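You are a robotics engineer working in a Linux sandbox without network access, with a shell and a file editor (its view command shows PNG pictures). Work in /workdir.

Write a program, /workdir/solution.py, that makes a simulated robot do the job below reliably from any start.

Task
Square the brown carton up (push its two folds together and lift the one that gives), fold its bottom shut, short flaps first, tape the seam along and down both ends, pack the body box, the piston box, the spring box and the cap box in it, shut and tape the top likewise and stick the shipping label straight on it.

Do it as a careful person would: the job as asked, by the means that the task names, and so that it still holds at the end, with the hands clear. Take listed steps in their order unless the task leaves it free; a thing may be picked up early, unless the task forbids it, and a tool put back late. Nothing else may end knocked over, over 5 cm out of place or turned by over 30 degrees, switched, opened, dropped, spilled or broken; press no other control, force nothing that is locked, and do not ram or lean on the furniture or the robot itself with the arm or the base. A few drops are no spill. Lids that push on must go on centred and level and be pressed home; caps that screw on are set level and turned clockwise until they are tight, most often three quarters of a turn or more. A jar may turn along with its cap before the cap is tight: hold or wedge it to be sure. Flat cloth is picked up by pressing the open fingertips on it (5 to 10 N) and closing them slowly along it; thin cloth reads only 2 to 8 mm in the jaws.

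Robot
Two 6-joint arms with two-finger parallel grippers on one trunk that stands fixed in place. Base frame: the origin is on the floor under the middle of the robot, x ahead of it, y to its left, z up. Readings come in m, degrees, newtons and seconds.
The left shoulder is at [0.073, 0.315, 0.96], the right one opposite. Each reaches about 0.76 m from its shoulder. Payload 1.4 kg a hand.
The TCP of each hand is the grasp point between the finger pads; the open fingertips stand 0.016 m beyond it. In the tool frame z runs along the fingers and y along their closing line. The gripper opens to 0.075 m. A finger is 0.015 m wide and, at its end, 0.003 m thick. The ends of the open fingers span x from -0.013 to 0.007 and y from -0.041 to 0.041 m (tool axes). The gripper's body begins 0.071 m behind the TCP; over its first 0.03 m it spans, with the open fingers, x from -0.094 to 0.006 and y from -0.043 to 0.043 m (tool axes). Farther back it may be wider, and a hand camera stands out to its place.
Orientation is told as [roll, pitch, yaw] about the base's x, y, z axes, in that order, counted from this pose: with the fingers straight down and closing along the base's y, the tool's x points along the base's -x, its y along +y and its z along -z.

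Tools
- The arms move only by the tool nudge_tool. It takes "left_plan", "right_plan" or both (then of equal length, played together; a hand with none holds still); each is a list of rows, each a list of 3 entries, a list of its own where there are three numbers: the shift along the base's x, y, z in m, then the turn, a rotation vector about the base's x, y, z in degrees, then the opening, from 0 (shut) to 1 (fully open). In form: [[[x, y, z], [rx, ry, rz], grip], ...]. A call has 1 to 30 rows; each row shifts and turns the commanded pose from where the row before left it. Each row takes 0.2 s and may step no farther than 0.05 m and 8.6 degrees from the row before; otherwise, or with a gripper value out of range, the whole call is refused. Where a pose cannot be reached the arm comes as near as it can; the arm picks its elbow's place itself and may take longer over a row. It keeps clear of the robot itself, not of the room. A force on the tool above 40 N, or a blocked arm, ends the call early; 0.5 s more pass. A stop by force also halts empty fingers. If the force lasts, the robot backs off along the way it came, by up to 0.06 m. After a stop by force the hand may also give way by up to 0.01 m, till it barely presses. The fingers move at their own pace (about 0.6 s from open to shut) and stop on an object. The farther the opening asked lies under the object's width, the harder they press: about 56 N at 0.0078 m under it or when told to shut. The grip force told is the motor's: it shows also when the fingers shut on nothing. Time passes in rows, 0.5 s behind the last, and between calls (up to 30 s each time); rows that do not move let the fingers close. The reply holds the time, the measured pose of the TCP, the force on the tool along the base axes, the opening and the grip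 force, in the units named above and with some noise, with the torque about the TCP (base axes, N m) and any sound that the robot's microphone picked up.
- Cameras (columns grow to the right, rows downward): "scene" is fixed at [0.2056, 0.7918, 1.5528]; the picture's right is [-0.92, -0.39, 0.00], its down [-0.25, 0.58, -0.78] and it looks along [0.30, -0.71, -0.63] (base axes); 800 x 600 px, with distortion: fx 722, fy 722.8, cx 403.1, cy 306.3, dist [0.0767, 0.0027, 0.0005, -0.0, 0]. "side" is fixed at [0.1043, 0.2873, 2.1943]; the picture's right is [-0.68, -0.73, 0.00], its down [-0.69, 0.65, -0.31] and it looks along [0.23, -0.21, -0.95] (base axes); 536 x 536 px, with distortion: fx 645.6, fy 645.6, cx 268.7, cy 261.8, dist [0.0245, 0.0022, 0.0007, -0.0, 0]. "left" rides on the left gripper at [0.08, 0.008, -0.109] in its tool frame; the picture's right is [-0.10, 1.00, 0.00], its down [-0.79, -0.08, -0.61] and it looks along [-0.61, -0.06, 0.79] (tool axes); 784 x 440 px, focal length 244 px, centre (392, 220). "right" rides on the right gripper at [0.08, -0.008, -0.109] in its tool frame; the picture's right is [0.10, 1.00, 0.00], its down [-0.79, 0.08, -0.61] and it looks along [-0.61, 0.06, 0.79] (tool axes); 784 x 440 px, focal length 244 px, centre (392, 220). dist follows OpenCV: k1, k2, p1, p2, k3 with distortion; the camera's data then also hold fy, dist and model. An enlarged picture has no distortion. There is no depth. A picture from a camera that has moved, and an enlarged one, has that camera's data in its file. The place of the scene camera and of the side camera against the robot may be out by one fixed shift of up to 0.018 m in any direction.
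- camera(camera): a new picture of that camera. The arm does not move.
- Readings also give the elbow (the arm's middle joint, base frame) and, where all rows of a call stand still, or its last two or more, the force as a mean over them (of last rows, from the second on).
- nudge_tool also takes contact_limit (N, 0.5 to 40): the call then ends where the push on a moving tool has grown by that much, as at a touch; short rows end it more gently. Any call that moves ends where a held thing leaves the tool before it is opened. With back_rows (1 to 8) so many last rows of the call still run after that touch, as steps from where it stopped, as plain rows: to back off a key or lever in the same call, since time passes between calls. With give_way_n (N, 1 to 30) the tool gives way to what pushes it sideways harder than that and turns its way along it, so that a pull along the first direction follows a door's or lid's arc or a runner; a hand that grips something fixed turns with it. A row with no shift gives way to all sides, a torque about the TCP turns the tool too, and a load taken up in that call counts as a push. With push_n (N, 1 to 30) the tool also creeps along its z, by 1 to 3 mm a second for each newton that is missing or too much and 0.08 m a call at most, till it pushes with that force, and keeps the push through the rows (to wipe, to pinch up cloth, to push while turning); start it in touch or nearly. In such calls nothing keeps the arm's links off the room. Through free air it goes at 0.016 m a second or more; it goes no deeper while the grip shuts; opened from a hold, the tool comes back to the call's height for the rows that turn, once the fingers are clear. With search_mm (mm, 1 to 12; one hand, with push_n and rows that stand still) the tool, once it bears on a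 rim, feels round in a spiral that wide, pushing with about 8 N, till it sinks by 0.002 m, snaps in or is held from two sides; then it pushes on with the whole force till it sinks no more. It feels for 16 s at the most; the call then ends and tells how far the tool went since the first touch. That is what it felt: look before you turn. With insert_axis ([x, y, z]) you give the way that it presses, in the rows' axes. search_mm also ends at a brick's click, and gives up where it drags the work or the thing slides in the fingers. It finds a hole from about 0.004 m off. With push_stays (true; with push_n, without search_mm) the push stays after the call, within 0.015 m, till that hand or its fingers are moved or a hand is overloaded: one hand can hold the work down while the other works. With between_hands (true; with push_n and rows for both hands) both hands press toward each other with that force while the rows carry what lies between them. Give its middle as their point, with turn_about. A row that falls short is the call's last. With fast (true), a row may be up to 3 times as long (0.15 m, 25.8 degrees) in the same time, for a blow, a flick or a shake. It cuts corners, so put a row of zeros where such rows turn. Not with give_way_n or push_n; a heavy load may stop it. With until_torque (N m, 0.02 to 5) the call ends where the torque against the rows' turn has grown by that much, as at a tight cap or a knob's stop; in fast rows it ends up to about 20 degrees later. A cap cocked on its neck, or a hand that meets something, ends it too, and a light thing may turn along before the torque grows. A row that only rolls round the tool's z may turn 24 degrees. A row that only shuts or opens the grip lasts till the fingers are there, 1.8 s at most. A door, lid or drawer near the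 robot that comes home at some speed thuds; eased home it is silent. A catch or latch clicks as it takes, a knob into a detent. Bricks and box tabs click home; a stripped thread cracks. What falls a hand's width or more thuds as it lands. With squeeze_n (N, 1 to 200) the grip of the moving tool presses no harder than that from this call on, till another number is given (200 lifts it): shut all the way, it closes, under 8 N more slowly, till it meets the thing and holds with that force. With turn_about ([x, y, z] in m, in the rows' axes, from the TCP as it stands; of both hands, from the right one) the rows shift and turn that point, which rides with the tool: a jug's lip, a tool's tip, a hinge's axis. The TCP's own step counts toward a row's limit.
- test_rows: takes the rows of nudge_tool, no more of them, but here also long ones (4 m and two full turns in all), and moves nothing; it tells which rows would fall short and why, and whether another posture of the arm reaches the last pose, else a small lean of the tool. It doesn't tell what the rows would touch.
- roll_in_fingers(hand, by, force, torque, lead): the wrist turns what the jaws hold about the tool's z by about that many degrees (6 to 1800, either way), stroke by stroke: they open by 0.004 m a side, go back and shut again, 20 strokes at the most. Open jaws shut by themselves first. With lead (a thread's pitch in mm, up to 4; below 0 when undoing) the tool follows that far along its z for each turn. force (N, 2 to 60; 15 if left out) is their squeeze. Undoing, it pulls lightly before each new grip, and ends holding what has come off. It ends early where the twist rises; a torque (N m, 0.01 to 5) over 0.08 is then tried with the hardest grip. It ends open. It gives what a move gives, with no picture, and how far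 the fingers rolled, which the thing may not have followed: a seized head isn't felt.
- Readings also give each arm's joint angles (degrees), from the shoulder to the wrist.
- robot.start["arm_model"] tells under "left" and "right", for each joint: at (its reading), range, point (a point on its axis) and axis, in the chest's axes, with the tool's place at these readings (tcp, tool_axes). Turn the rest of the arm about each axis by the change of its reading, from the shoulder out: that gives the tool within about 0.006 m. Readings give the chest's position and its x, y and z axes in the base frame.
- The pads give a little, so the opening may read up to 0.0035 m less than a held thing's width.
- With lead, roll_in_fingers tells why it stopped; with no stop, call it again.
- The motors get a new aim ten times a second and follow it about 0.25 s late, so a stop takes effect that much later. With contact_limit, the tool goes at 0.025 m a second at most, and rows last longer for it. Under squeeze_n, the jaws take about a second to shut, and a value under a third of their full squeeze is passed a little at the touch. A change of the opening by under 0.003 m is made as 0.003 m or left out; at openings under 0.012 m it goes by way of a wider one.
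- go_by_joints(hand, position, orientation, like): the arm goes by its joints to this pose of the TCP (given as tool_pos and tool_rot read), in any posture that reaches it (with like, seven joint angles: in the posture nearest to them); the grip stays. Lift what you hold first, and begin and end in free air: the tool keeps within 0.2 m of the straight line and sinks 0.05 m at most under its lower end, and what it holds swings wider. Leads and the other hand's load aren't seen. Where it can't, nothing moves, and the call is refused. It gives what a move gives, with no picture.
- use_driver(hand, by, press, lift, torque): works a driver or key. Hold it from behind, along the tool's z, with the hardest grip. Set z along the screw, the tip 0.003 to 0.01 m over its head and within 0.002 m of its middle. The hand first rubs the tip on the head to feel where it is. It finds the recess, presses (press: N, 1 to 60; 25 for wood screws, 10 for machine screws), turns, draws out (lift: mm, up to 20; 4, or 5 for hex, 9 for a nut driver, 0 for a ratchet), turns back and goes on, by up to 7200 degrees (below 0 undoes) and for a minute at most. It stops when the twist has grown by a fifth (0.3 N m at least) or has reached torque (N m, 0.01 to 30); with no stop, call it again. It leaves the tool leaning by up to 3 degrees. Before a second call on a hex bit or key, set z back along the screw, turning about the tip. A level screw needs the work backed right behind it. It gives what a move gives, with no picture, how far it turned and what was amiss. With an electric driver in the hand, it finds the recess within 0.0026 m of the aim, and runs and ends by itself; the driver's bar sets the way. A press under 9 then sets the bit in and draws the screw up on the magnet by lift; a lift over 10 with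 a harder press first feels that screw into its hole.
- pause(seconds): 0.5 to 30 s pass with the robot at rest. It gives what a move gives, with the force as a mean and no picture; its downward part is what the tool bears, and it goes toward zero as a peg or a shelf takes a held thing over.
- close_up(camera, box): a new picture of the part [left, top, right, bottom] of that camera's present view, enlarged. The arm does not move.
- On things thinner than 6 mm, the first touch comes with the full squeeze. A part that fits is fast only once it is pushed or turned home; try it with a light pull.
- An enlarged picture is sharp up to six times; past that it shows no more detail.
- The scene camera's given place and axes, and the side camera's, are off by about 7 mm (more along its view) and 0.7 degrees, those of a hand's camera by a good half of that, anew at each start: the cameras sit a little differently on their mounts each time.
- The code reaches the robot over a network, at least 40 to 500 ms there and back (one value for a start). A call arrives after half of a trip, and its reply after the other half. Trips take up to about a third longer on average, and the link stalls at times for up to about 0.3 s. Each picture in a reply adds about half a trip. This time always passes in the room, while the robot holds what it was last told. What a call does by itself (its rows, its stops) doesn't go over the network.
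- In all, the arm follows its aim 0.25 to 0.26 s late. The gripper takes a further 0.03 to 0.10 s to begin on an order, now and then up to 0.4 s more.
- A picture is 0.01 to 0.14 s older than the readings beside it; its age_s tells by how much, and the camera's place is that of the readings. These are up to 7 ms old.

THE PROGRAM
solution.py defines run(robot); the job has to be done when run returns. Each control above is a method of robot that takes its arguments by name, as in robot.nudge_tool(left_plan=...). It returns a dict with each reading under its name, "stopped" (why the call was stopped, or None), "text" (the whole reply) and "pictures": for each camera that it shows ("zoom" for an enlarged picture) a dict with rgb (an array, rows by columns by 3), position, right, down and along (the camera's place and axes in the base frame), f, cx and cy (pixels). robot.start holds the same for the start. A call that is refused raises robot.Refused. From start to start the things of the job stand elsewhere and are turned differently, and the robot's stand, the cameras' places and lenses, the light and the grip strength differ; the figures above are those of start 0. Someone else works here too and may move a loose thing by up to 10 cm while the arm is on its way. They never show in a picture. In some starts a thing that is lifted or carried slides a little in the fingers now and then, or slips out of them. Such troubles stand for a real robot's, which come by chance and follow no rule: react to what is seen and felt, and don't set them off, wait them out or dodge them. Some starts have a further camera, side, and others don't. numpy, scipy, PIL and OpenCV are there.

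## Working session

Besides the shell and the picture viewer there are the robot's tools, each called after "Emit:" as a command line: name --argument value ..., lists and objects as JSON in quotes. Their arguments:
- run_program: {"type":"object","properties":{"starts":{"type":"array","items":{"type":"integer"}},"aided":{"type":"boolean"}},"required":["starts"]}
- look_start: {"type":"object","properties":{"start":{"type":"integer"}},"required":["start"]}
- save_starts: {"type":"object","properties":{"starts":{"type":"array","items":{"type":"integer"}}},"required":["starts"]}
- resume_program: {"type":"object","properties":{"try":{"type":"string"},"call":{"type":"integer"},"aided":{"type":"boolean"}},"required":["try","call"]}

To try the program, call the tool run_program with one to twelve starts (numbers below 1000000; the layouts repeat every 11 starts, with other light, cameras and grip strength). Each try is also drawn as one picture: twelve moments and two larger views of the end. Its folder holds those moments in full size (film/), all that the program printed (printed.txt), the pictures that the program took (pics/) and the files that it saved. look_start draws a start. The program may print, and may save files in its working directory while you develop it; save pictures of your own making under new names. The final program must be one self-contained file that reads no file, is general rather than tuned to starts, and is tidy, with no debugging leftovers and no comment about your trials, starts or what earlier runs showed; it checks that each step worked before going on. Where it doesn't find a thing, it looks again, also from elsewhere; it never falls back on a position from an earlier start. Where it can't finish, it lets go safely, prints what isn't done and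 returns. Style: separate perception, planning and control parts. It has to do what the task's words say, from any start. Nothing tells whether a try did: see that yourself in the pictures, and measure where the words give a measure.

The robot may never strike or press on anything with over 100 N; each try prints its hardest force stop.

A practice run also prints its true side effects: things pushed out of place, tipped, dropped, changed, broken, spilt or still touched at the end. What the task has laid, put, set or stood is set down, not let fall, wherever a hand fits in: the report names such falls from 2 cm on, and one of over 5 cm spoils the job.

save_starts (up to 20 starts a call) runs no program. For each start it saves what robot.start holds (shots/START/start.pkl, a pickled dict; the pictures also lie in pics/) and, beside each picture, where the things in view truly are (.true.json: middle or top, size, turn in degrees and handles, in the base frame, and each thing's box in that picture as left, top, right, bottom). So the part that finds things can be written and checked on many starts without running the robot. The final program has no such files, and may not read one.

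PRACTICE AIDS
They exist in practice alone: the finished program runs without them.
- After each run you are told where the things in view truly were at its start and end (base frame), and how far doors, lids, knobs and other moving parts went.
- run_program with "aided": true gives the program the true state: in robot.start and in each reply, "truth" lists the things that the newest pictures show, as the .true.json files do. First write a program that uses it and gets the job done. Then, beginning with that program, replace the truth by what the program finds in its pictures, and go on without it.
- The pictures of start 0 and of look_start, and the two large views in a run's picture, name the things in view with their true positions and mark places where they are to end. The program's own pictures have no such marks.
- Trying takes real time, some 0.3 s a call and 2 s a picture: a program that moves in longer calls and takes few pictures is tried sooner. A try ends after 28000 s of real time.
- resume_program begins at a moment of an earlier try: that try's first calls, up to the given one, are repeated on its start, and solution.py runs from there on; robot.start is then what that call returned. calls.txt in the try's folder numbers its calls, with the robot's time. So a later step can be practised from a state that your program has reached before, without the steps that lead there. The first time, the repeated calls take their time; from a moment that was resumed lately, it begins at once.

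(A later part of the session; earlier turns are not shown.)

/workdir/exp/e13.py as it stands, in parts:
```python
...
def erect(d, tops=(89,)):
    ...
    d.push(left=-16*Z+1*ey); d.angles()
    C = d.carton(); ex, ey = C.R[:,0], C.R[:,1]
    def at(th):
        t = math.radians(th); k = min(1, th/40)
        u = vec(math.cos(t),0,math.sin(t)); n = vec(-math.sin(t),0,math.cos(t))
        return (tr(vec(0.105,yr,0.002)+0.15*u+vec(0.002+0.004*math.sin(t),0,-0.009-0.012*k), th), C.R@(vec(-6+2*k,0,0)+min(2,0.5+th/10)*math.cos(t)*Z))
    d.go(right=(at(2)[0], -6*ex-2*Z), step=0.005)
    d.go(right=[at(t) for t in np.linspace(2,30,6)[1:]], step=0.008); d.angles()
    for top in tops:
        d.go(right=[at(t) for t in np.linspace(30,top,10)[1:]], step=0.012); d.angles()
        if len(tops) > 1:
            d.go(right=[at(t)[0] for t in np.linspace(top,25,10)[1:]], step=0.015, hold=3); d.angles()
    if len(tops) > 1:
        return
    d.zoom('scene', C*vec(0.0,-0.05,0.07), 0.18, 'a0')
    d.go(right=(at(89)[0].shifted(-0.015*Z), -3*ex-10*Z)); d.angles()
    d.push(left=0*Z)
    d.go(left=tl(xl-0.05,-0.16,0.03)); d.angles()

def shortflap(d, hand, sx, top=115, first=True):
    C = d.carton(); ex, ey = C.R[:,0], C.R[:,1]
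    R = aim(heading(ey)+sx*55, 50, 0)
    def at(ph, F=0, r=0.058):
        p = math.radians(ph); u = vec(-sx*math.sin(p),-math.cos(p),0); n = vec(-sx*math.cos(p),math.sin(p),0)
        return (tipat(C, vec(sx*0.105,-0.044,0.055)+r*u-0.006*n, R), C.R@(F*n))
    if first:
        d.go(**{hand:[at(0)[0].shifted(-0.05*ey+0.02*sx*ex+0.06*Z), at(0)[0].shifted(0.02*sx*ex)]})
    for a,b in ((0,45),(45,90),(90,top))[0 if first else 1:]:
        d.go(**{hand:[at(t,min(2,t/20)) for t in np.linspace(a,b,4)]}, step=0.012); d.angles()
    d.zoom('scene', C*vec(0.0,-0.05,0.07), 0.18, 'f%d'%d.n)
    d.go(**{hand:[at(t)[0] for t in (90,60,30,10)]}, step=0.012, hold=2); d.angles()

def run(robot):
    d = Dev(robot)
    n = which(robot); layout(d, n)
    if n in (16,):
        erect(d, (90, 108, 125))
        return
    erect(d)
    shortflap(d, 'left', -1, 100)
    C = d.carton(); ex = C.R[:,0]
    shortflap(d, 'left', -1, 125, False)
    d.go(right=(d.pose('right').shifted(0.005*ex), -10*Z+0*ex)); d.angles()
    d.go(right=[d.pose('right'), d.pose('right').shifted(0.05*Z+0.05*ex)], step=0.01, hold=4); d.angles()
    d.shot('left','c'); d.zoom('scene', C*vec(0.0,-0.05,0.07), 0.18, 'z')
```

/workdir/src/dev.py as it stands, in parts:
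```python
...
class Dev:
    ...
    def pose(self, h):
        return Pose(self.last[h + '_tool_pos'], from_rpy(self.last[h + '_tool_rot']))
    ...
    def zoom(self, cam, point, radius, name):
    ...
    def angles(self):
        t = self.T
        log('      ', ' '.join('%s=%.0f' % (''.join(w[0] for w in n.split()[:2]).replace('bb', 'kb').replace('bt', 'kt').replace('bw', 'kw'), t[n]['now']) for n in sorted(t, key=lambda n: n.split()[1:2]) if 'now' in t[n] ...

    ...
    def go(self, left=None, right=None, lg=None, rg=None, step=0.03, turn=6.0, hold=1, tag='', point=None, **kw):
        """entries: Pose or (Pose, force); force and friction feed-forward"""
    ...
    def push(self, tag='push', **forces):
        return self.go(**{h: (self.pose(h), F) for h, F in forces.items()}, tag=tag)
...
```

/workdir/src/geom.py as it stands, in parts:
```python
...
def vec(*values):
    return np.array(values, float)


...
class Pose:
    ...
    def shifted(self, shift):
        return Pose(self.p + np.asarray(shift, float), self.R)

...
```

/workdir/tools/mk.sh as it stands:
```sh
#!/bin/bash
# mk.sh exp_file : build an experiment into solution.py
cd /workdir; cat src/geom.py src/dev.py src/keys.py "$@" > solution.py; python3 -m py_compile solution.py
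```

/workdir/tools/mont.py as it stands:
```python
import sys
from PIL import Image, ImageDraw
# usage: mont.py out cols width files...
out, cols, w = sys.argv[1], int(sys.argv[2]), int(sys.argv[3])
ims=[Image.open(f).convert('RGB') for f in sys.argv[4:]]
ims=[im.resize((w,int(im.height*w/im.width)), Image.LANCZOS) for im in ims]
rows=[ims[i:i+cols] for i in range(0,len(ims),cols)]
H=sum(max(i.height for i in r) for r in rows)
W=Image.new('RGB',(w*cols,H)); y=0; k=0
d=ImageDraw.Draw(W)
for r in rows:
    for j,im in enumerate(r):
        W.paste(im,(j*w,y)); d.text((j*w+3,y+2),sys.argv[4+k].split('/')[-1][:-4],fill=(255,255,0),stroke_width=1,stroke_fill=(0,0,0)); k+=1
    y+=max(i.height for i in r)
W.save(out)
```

```bash
cd /workdir; python3 - <<'E'
s=open('exp/e13.py').read()
a=s.index('    for top in tops:'); b=s.index('    d.push(left=0*Z)')
s=s[:a]+'''    top = tops[0]
    d.go(right=[at(t) for t in np.linspace(30,top,10)[1:]], step=0.012); d.angles()
    if top > 110:
        P = d.pose('right')
        d.go(right=[P, P.shifted(0.04*Z+0.02*ex), P.shifted(0.075*Z+0.12*ex), P.shifted(0.06*Z+0.2*ex)], step=0.012, hold=4); d.angles()
        d.zoom('scene', C*vec(0.0,-0.05,0.07), 0.18, 'a0')
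        return
    d.hold = at(top)[0].shifted(-0.015*Z)
    d.go(right=(d.hold, -3*ex-10*Z)); d.angles()
'''+s[b:]
s=s.replace("vec(sx*0.105,-0.044,0.055)","vec(sx*0.105,-0.044,0.04)").replace("erect(d, (90, 108, 125))","erect(d, (128,))").replace("    erect(d)\n","    erect(d, (97,))\n")
s=s.replace("d.go(**{hand:[at(t,min(2,t/20)) for t in np.linspace(a,b,4)]}, step=0.012); d.angles()","d.go(**{hand:[at(t,min(3,t/15)) for t in np.linspace(a,b,4)]}, right=[(d.hold, -3.6*ex-12*Z+min(3,t/15)*ey*0) for t in np.linspace(a,b,4)], step=0.012); d.angles()")
s=s.replace("""    d.go(right=(d.pose('right').shifted(0.005*ex), -10*Z+0*ex)); d.angles()
    d.go(right=[d.pose('right'), d.pose('right').shifted(0.05*Z+0.05*ex)], step=0.01, hold=4); d.angles()""","""    P = d.pose('right')
    d.go(right=[P, P.shifted(0.06*Z+0.06*ex)], step=0.01, hold=4); d.angles()""")
open('exp/e13.py','w').write(s)
E
tools/mk.sh exp/e13.py; for n in 5 16; do python3 tools/dry.py $n; done
```

```text
!! plan [ 0.0117 10.     -0.0321 23.3403  9.5012 30.      8.9622] 1.131822091352034
start 5 calls 24 t 50
!! plan [ 0.0001 10.     -0.0311  8.7296 10.7427 30.      0.8443] -0.08191540126266224
   !! arms 9 0.049
start 16 calls 10 t 28
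```

Emit:
run_program --starts '[5,16]' --aided true

```text
start 5: the program ran to its end; ended at 53 s after 24 calls; force stops 0; side effects: goods tray was pushed out of place; basket orange was pushed out of place; picture: runs/020_start5/film.png
truly, at the start (base frame, m): brown carton middle [0.545, 0.173, 0.742], turned -88.0 degrees; body box middle [0.437, 0.437, 0.762], turned -88.0 degrees; brown carton inside top [0.503, 0.172, 0.818], turned -88.0 degrees; piston box middle [0.437, 0.349, 0.762], turned -93.0 degrees; spring box middle [0.559, 0.437, 0.762], turned -91.0 degrees; cap box middle [0.559, 0.349, 0.762], turned -87.0 degrees; shipping label middle [0.433, -0.351, 0.815], turned -106.0 degrees; brown carton back bottom flap middle [0.464, 0.021, 0.751], turned to 0.0 degrees (shut 90.0, open 0.0); brown carton right bottom flap middle [0.468, -0.009, 0.744], turned to -0.0 degrees (shut 90.0, open 0.0); brown carton front bottom flap middle [0.459, 0.171, 0.742], turned to 0.0 degrees (shut 90.0, open 0.0); brown carton left bottom flap middle [0.462, 0.201, 0.748], turned to 0.0 degrees (shut 90.0, open 0.0); brown carton back wall middle [0.55, 0.023, 0.751], turned to 178.0 degrees (shut 90.0, open 0.0); brown carton left wall middle [0.544, 0.203, 0.748], turned to 2.0 degrees (shut 90.0, open 0.0); red tape gun middle [0.538, -0.175, 0.769], turned -2.0 degrees; grey goods tray middle [0.498, 0.393, 0.745], turned -90.0 degrees; brown carton back top flap middle [0.636, 0.026, 0.751], turned to 0.0 degrees (shut 90.0, open 0.0)
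truly, at the end (base frame, m): brown carton middle [0.537, 0.284, 0.742], turned -92.0 degrees; body box middle [0.423, 0.528, 0.762], turned -85.0 degrees; brown carton inside top [0.495, 0.285, 0.818], turned -92.0 degrees; piston box middle [0.428, 0.441, 0.762], turned -89.0 degrees; spring box middle [0.545, 0.534, 0.762], turned -89.0 degrees; cap box middle [0.549, 0.447, 0.762], turned -84.0 degrees; shipping label middle [0.433, -0.351, 0.815], turned -106.0 degrees; brown carton left bottom flap middle [0.456, 0.317, 0.748], turned to 0.4 degrees (shut 90.0, open 0.0); grey goods tray middle [0.486, 0.489, 0.745], turned -87.0 degrees; brown carton front bottom flap middle [0.451, 0.287, 0.742], turned to 0.0 degrees (shut 90.0, open 0.0); brown carton left wall middle [0.538, 0.314, 0.748], turned to 2.0 degrees (shut 90.0, open 0.0); brown carton right bottom flap middle [0.449, 0.107, 0.744], turned to -0.0 degrees (shut 90.0, open 0.0); brown carton right wall middle [0.532, 0.104, 0.744], turned to 2.0 degrees (shut 90.0, open 0.0); brown carton back bottom flap middle [0.446, 0.137, 0.751], turned to 0.1 degrees (shut 90.0, open 0.0); brown carton back wall middle [0.532, 0.134, 0.751], turned to 178.0 degrees (shut 90.0, open 0.0); brown carton right top flap middle [0.614, 0.102, 0.744], turned to -0.1 degrees (shut 90.0, open 0.0)
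truly, parts that move: brown carton back bottom flap turns from 90 (shut) to 0 (open) degrees: 0 at the start, 0 to 0.1 on the way, 0.1 at the end; brown carton right bottom flap turns from 90 (shut) to 0 (open) degrees: -0 at the start, -0 to -0 on the way, -0 at the end; brown carton front bottom flap turns from 90 (shut) to 0 (open) degrees: 0 at the start, 0 to 0.1 on the way, 0 at the end; brown carton left bottom flap turns from 90 (shut) to 0 (open) degrees: 0 at the start, 0 to 0.4 on the way, 0.4 at the end; brown carton back wall turns from 90 (shut) to 0 (open) degrees: 178 at the start, 177.9 to 178 on the way, 178 at the end; brown carton left wall turns from 90 (shut) to 0 (open) degrees: 2 at the start, 2 to 2.1 on the way, 2 at the end; brown carton back top flap turns from 90 (shut) to 0 (open) degrees: 0 at the start, 0 to 0.1 on the way, 0.1 at the end; brown carton left top flap turns from 90 (shut) to 0 (open) degrees: 0 at the start, 0 to 0 on the way, 0 at the end

start 16: the program ran to its end; ended at 30 s after 10 calls; force stops 0; side effects: carton front bottom is still touched; picture: runs/020_start16/film.png
truly, at the start (base frame, m): brown carton middle [0.545, 0.173, 0.742], turned -88.0 degrees; body box middle [0.437, 0.437, 0.762], turned -88.0 degrees; brown carton inside top [0.503, 0.172, 0.818], turned -88.0 degrees; piston box middle [0.437, 0.349, 0.762], turned -93.0 degrees; spring box middle [0.559, 0.437, 0.762], turned -91.0 degrees; cap box middle [0.559, 0.349, 0.762], turned -87.0 degrees; shipping label middle [0.433, -0.351, 0.815], turned -106.0 degrees; brown carton back bottom flap middle [0.464, 0.021, 0.751], turned to 0.0 degrees (shut 90.0, open 0.0); brown carton right bottom flap middle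 [0.468, -0.009, 0.744], turned to -0.0 degrees (shut 90.0, open 0.0); brown carton front bottom flap middle [0.459, 0.171, 0.742], turned to 0.0 degrees (shut 90.0, open 0.0); brown carton left bottom flap middle [0.462, 0.201, 0.748], turned to 0.0 degrees (shut 90.0, open 0.0); brown carton back wall middle [0.55, 0.023, 0.751], turned to 178.0 degrees (shut 90.0, open 0.0); brown carton left wall middle [0.544, 0.203, 0.748], turned to 2.0 degrees (shut 90.0, open 0.0); red tape gun middle [0.538, -0.175, 0.769], turned -2.0 degrees; grey goods tray middle [0.498, 0.393, 0.745], turned -90.0 degrees; brown carton back top flap middle [0.636, 0.026, 0.751], turned to 0.0 degrees (shut 90.0, open 0.0)
truly, at the end (base frame, m): brown carton middle [0.549, 0.175, 0.742], turned -89.0 degrees; body box middle [0.437, 0.437, 0.762], turned -88.0 degrees; brown carton inside top [0.507, 0.174, 0.818], turned -89.0 degrees; piston box middle [0.437, 0.349, 0.762], turned -93.0 degrees; spring box middle [0.559, 0.437, 0.762], turned -91.0 degrees; cap box middle [0.559, 0.349, 0.762], turned -87.0 degrees; shipping label middle [0.433, -0.351, 0.815], turned -106.0 degrees; brown carton front bottom flap middle [0.463, 0.173, 0.742], turned to -0.1 degrees (shut 90.0, open 0.0); brown carton left bottom flap middle [0.464, 0.265, 0.818], turned to 0.3 degrees (shut 90.0, open 0.0); brown carton back bottom flap middle [0.464, 0.144, 0.893], turned to 0.0 degrees (shut 90.0, open 0.0); brown carton right bottom flap middle [0.47, 0.052, 0.817], turned to -0.0 degrees (shut 90.0, open 0.0); brown carton right wall middle [0.552, 0.054, 0.817], turned to 78.9 degrees (shut 90.0, open 0.0); brown carton left wall middle [0.547, 0.268, 0.818], turned to 78.9 degrees (shut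 90.0, open 0.0); brown carton back wall middle [0.55, 0.147, 0.893], turned to 101.1 degrees (shut 90.0, open 0.0); brown carton right top flap middle [0.635, 0.056, 0.817], turned to -0.0 degrees (shut 90.0, open 0.0); brown carton front top flap middle [0.635, 0.177, 0.742], turned to 0.0 degrees (shut 90.0, open 0.0)
truly, parts that move: brown carton back bottom flap turns from 90 (shut) to 0 (open) degrees: 0 at the start, 0 to 0 on the way, 0 at the end; brown carton right bottom flap turns from 90 (shut) to 0 (open) degrees: -0 at the start, -0 to -0 on the way, -0 at the end; brown carton front bottom flap turns from 90 (shut) to 0 (open) degrees: 0 at the start, -0.1 to 0 on the way, -0.1 at the end; brown carton left bottom flap turns from 90 (shut) to 0 (open) degrees: 0 at the start, 0 to 0.3 on the way, 0.3 at the end; brown carton back wall turns from 90 (shut) to 0 (open) degrees: 178 at the start, 45 to 178 on the way, 101.1 at the end; brown carton left wall turns from 90 (shut) to 0 (open) degrees: 2 at the start, 2 to 135 on the way, 78.9 at the end; brown carton back top flap turns from 90 (shut) to 0 (open) degrees: 0 at the start, 0 to 0 on the way, 0 at the end; brown carton left top flap turns from 90 (shut) to 0 (open) degrees: 0 at the start, 0 to 0 on the way, 0 at the end
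```

```bash
cd /workdir; cut -c1-150 runs/020_start5/log.txt | tail -n +15;  cut -c1-150 runs/020_start16/log.txt | tail -n +15; python3 tools/mont.py tmp/m.png 2 600 runs/020_start5/{f[0-9]*,z}.png runs/020_start16/a0.png
```

```text
8  r 515 90 919 | e 8 -4 10 / 0 -1 -1 | F -2 -6 1 | w75
       kb=0 rb=-0 fb=0 lb=0 kt=0 lt=0 ft=0 kw=178 lw=2 | [0.552, 0.294, 0.785] -86.0 25
9  r 490 67 827 | e -17 -27 -67 / -9 7 -2 | F 1 -3 -1 | w75
       kb=0 rb=-0 fb=0 lb=0 kt=0 lt=0 ft=0 kw=178 lw=2 | [0.542, 0.287, 0.759] -90.0 9
10 push l 384 162 758 | e 3 -1 2 / -0 -1 0 | F -0 1 -0 | w0
11  l 376 207 785 | e -0 -1 -1 / 0 0 -0 | F -0 -1 0 | w0
       kb=0 rb=-0 fb=0 lb=0 kt=0 lt=0 ft=0 kw=178 lw=2 | [0.542, 0.288, 0.759] -90.0 9
12  l 431 429 808 | e -2 -0 -1 / -0 0 -0 | F -1 -2 1 | w0
13  l 452 361 813 | e 7 -5 4 / -1 -2 -1 | F 1 1 0 | w0
13  r 485 65 812 | e -22 -29 -82 / -11 7 -2 | F -0 -3 0 | w75
       kb=0 rb=-0 fb=0 lb=0 kt=0 lt=0 ft=0 kw=178 lw=2 | [0.54, 0.286, 0.755] -91.0 7
14  l 501 351 818 | e 16 6 9 / 2 -5 -0 | F -0 -1 0 | w0
14  r 485 65 812 | e -22 -29 -82 / -11 7 -2 | F -0 -4 0 | w75
       kb=0 rb=-0 fb=0 lb=0 kt=0 lt=0 ft=0 kw=178 lw=2 | [0.54, 0.286, 0.755] -91.0 7
15  l 512 353 818 | e 17 8 9 / 2 -5 -0 | F -1 -0 -0 | w0
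15  r 485 65 812 | e -23 -29 -82 / -11 7 -2 | F -0 -3 1 | w75
       kb=0 rb=-0 fb=0 lb=0 kt=0 lt=0 ft=0 kw=178 lw=2 | [0.539, 0.286, 0.755] -91.0 7
17  l 432 398 808 | e -1 -0 -1 / -0 0 0 | F -0 -1 0 | w0
       kb=0 rb=-0 fb=0 lb=0 kt=0 lt=0 ft=0 kw=178 lw=2 | [0.539, 0.286, 0.755] -91.0 7
18  l 500 350 814 | e 18 5 8 / 1 -5 -1 | F -1 -0 0 | w0
18  r 484 65 812 | e -23 -29 -82 / -11 7 -2 | F -0 -3 0 | w75
       kb=0 rb=-0 fb=0 lb=0 kt=0 lt=0 ft=0 kw=178 lw=2 | [0.539, 0.286, 0.755] -91.0 7
19  l 534 364 812 | e 16 13 7 / 3 -4 0 | F -1 -1 1 | w0
19  r 484 65 812 | e -23 -29 -82 / -11 7 -2 | F 0 -5 1 | w75
       kb=0 rb=-0 fb=0 lb=0 kt=0 lt=0 ft=0 kw=178 lw=2 | [0.539, 0.286, 0.755] -91.0 7
21  l 432 398 804 | e -0 -1 -1 / -0 0 0 | F -0 -1 1 | w0
       kb=0 rb=-0 fb=0 lb=0 kt=0 lt=0 ft=0 kw=178 lw=2 | [0.539, 0.286, 0.754] -91.0 7
22  r 483 6 869 | e -0 0 -2 / -0 0 0 | F 2 -0 0 | w75
       kb=0 rb=-0 fb=0 lb=0 kt=0 lt=0 ft=0 kw=178 lw=2 | [0.537, 0.284, 0.742] -92.0 0
   !! arms 8 0.016
8  r 508 170 881 | e -6 5 1 / 0 0 1 | F -2 -4 1 | w75
       kb=0 rb=-0 fb=-0 lb=0 kt=0 lt=0 ft=0 kw=45 lw=135 | [0.549, 0.175, 0.742] -89.0 0
   !! arms 9 0.022
9  r 510 -30 938 | e -1 -0 -3 / -0 1 0 | F 1 0 0 | w75
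       kb=0 rb=-0 fb=-0 lb=0 kt=0 lt=0 ft=0 kw=101 lw=79 | [0.549, 0.175, 0.742] -89.0 0
```

```bash
cd /workdir
cut -c1-150 runs/020_start5/log.txt | head -14; cut -c1-150 runs/020_start16/log.txt | sed -n 3,12p; python3 tools/mont.py tmp/m.png 3 420 runs/020_start5/film/0[234]* runs/014_start5/a0.png  runs/014_start8/a0.png runs/020_start16/a0.png
```

```text
began 11:43:57
!! plan [ 0.0117 10.     -0.0321 23.3403  9.5012 30.      8.9622] 1.131822091352034
1  l 386 162 853 | e -1 3 -2 / 0 0 0 | F -1 0 -0 | w0
1  r 513 -65 883 | e -2 1 -2 / -0 0 0 | F -2 -0 -1 | w75
2  l 386 161 765 | e -2 2 -3 / 0 0 0 | F 0 -0 0 | w0
2  r 512 -66 778 | e -2 -0 0 / 0 0 0 | F 2 1 0 | w75
3  l 382 164 756 | e -5 5 2 / 2 1 0 | F -6 0 14 | w0
3  r 507 -69 764 | e -8 -3 0 / -1 2 0 | F -1 -1 7 | w75
4  l 387 166 756 | e -38 6 -6 / 3 8 -0 | F -17 -1 20 | w0
5 push l 382 164 755 | e -5 -2 -2 / -0 1 -0 | F -2 0 16 | w0
       kb=0 rb=-0 fb=0 lb=0 kt=0 lt=0 kw=178 lw=2 | [0.545, 0.173, 0.742] -88.0 0
6  r 503 -26 768 | e -11 26 4 / 4 1 3 | F -1 -2 1 | w75
7  r 510 -25 838 | e -3 14 8 / 2 0 1 | F -1 -2 -0 | w75
       kb=0 rb=-0 fb=0 lb=0 kt=0 lt=0 ft=0 kw=178 lw=2 | [0.552, 0.197, 0.76] -89.0 10
1  l 386 171 854 | e -1 1 -2 / 0 0 0 | F -0 0 -0 | w0
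1  r 518 -66 886 | e -2 -0 -1 / -0 0 -0 | F -3 -2 -1 | w75
2  l 384 171 766 | e -3 1 -2 / 0 0 -0 | F -0 0 1 | w0
2  r 519 -66 778 | e -0 -1 -0 / -0 0 0 | F 0 -0 1 | w75
3  l 380 174 756 | e -7 4 2 / 1 1 0 | F -7 0 13 | w0
3  r 520 -62 770 | e 1 3 5 / 1 -1 1 | F -1 1 6 | w74
4  l 420 172 761 | e -4 1 -2 / 0 1 -0 | F -0 0 1 | w0
5 push l 414 171 755 | e -6 -1 -5 / 0 1 -1 | F 0 -2 15 | w0
       kb=0 rb=-0 fb=-0 lb=0 kt=0 lt=0 kw=178 lw=2 | [0.549, 0.172, 0.742] -89.0 0
6  r 521 -46 768 | e 1 7 3 / 2 -0 0 | F -2 -6 1 | w75Traceback (most recent call last):
  File "/workdir/tools/mont.py", line 5, in <module>
    ims=[Image.open(f).convert('RGB') for f in sys.argv[4:]]
         ~~~~~~~~~~^^^
    fp = builtins.open(filename, "rb")
FileNotFoundError: [Errno 2] No such file or directory: 'runs/014_start8/a0.png'
```

View /workdir/tmp/m.png

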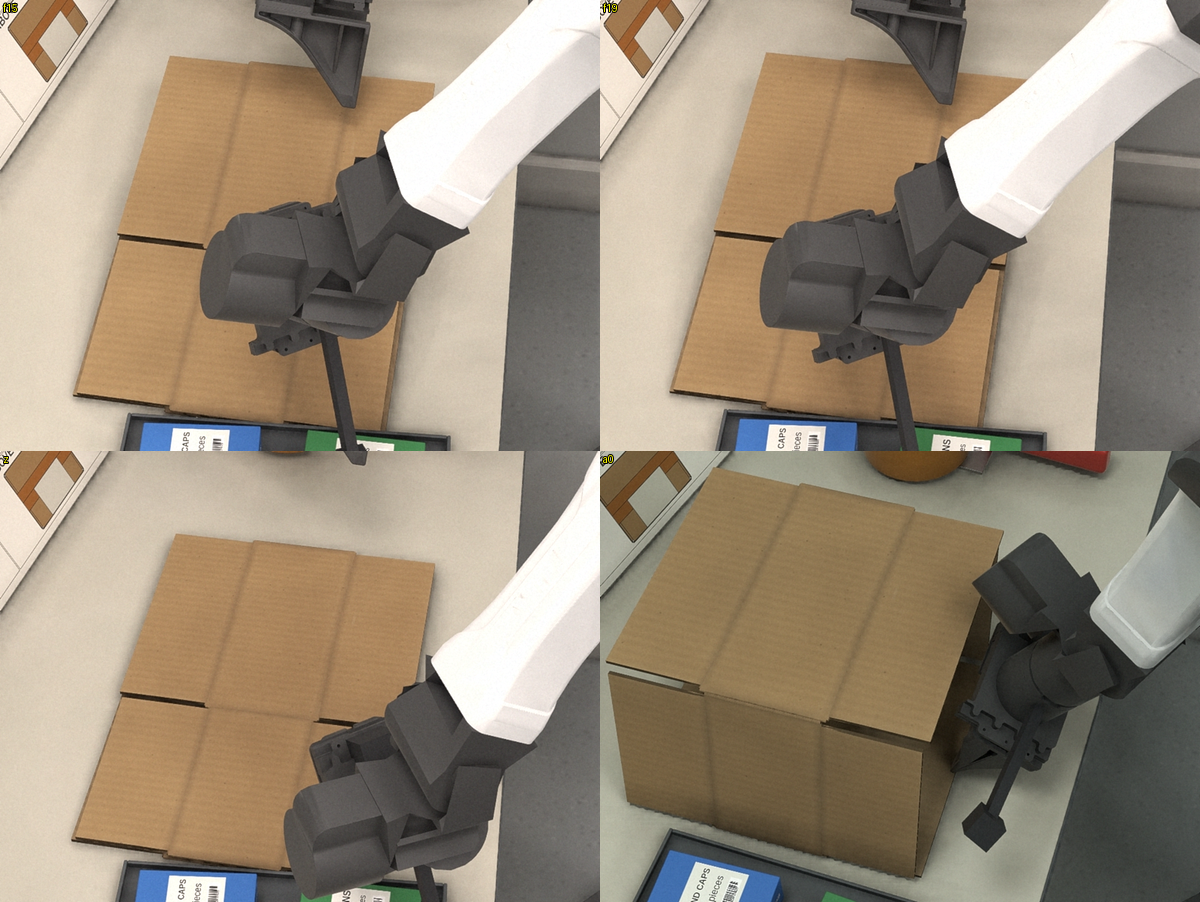

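```bash
cd /workdir
python3 - <<'E'
import json,pickle
d=json.load(open('/workdir/shots/5/pics/000_right.true.json')); print({k:v for k,v in d.items() if k!='things'}); print(*d['things'][:3],sep='\n')
d=pickle.load(open('/workdir/runs/019_start5/c.pkl','rb')); print(d['pic']); print(*d['truth'][:2],sep='\n'); print([t['name'] for t in d['truth']])
E
ls runs/019_start5/pics | head -20
```

```text
{'time_s': 0.0}
{'name': 'brown carton', 'centre': [0.545, 0.173, 0.742], 'size': [0.21, 0.096, 0.004], 'yaw': -88.0, 'tilt': 0, 'foot_top_z': [0.74, 0.743]}
{'name': 'body box', 'centre': [0.437, 0.437, 0.762], 'size': [0.048, 0.088, 0.034], 'yaw': -88.0, 'tilt': 0, 'foot_top_z': [0.745, 0.779], 'box': [581, 212, 654, 263]}
{'name': 'brown carton inside', 'top': [0.503, 0.172, 0.818], 'size': [0.198, 0.138], 'yaw': -88.0}
{'position': array([0.3623, 0.41  , 0.8173]), 'right': array([0.8249, 0.5603, 0.0744]), 'down': array([-0.0372, -0.0777,  0.9963]), 'along': array([ 0.564 , -0.8247, -0.0432]), 'f': 244.5, 'cx': 392.0, 'cy': 220.0, 'age_s': 0.109}
{'name': 'brown carton', 'centre': [0.547, 0.202, 0.742], 'size': [0.21, 0.096, 0.004], 'yaw': -91.0, 'tilt': 0, 'foot_top_z': [0.74, 0.743]}
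{'name': 'body box', 'centre': [0.435, 0.457, 0.762], 'size': [0.048, 0.088, 0.034], 'yaw': -87.0, 'tilt': 0, 'foot_top_z': [0.745, 0.779]}
['brown carton', 'body box', 'brown carton inside', 'piston box', 'spring box', 'cap box', 'shipping label', 'brown carton left bottom flap', 'brown carton right bottom flap', 'brown carton front bottom flap', 'brown carton back wall', 'brown carton back bottom flap', 'brown carton left wall', 'grey goods tray', 'brown carton back top flap', 'red tape gun']
000_left.json
000_left.png
000_right.json
000_right.png
000_scene.json
000_scene.png
000_side.json
000_side.png
012_zoom.json
012_zoom.png
022_zoom.json
022_zoom.png
027_zoom.json
027_zoom.png
033_left.json
033_left.png
034_zoom.json
034_zoom.png
```

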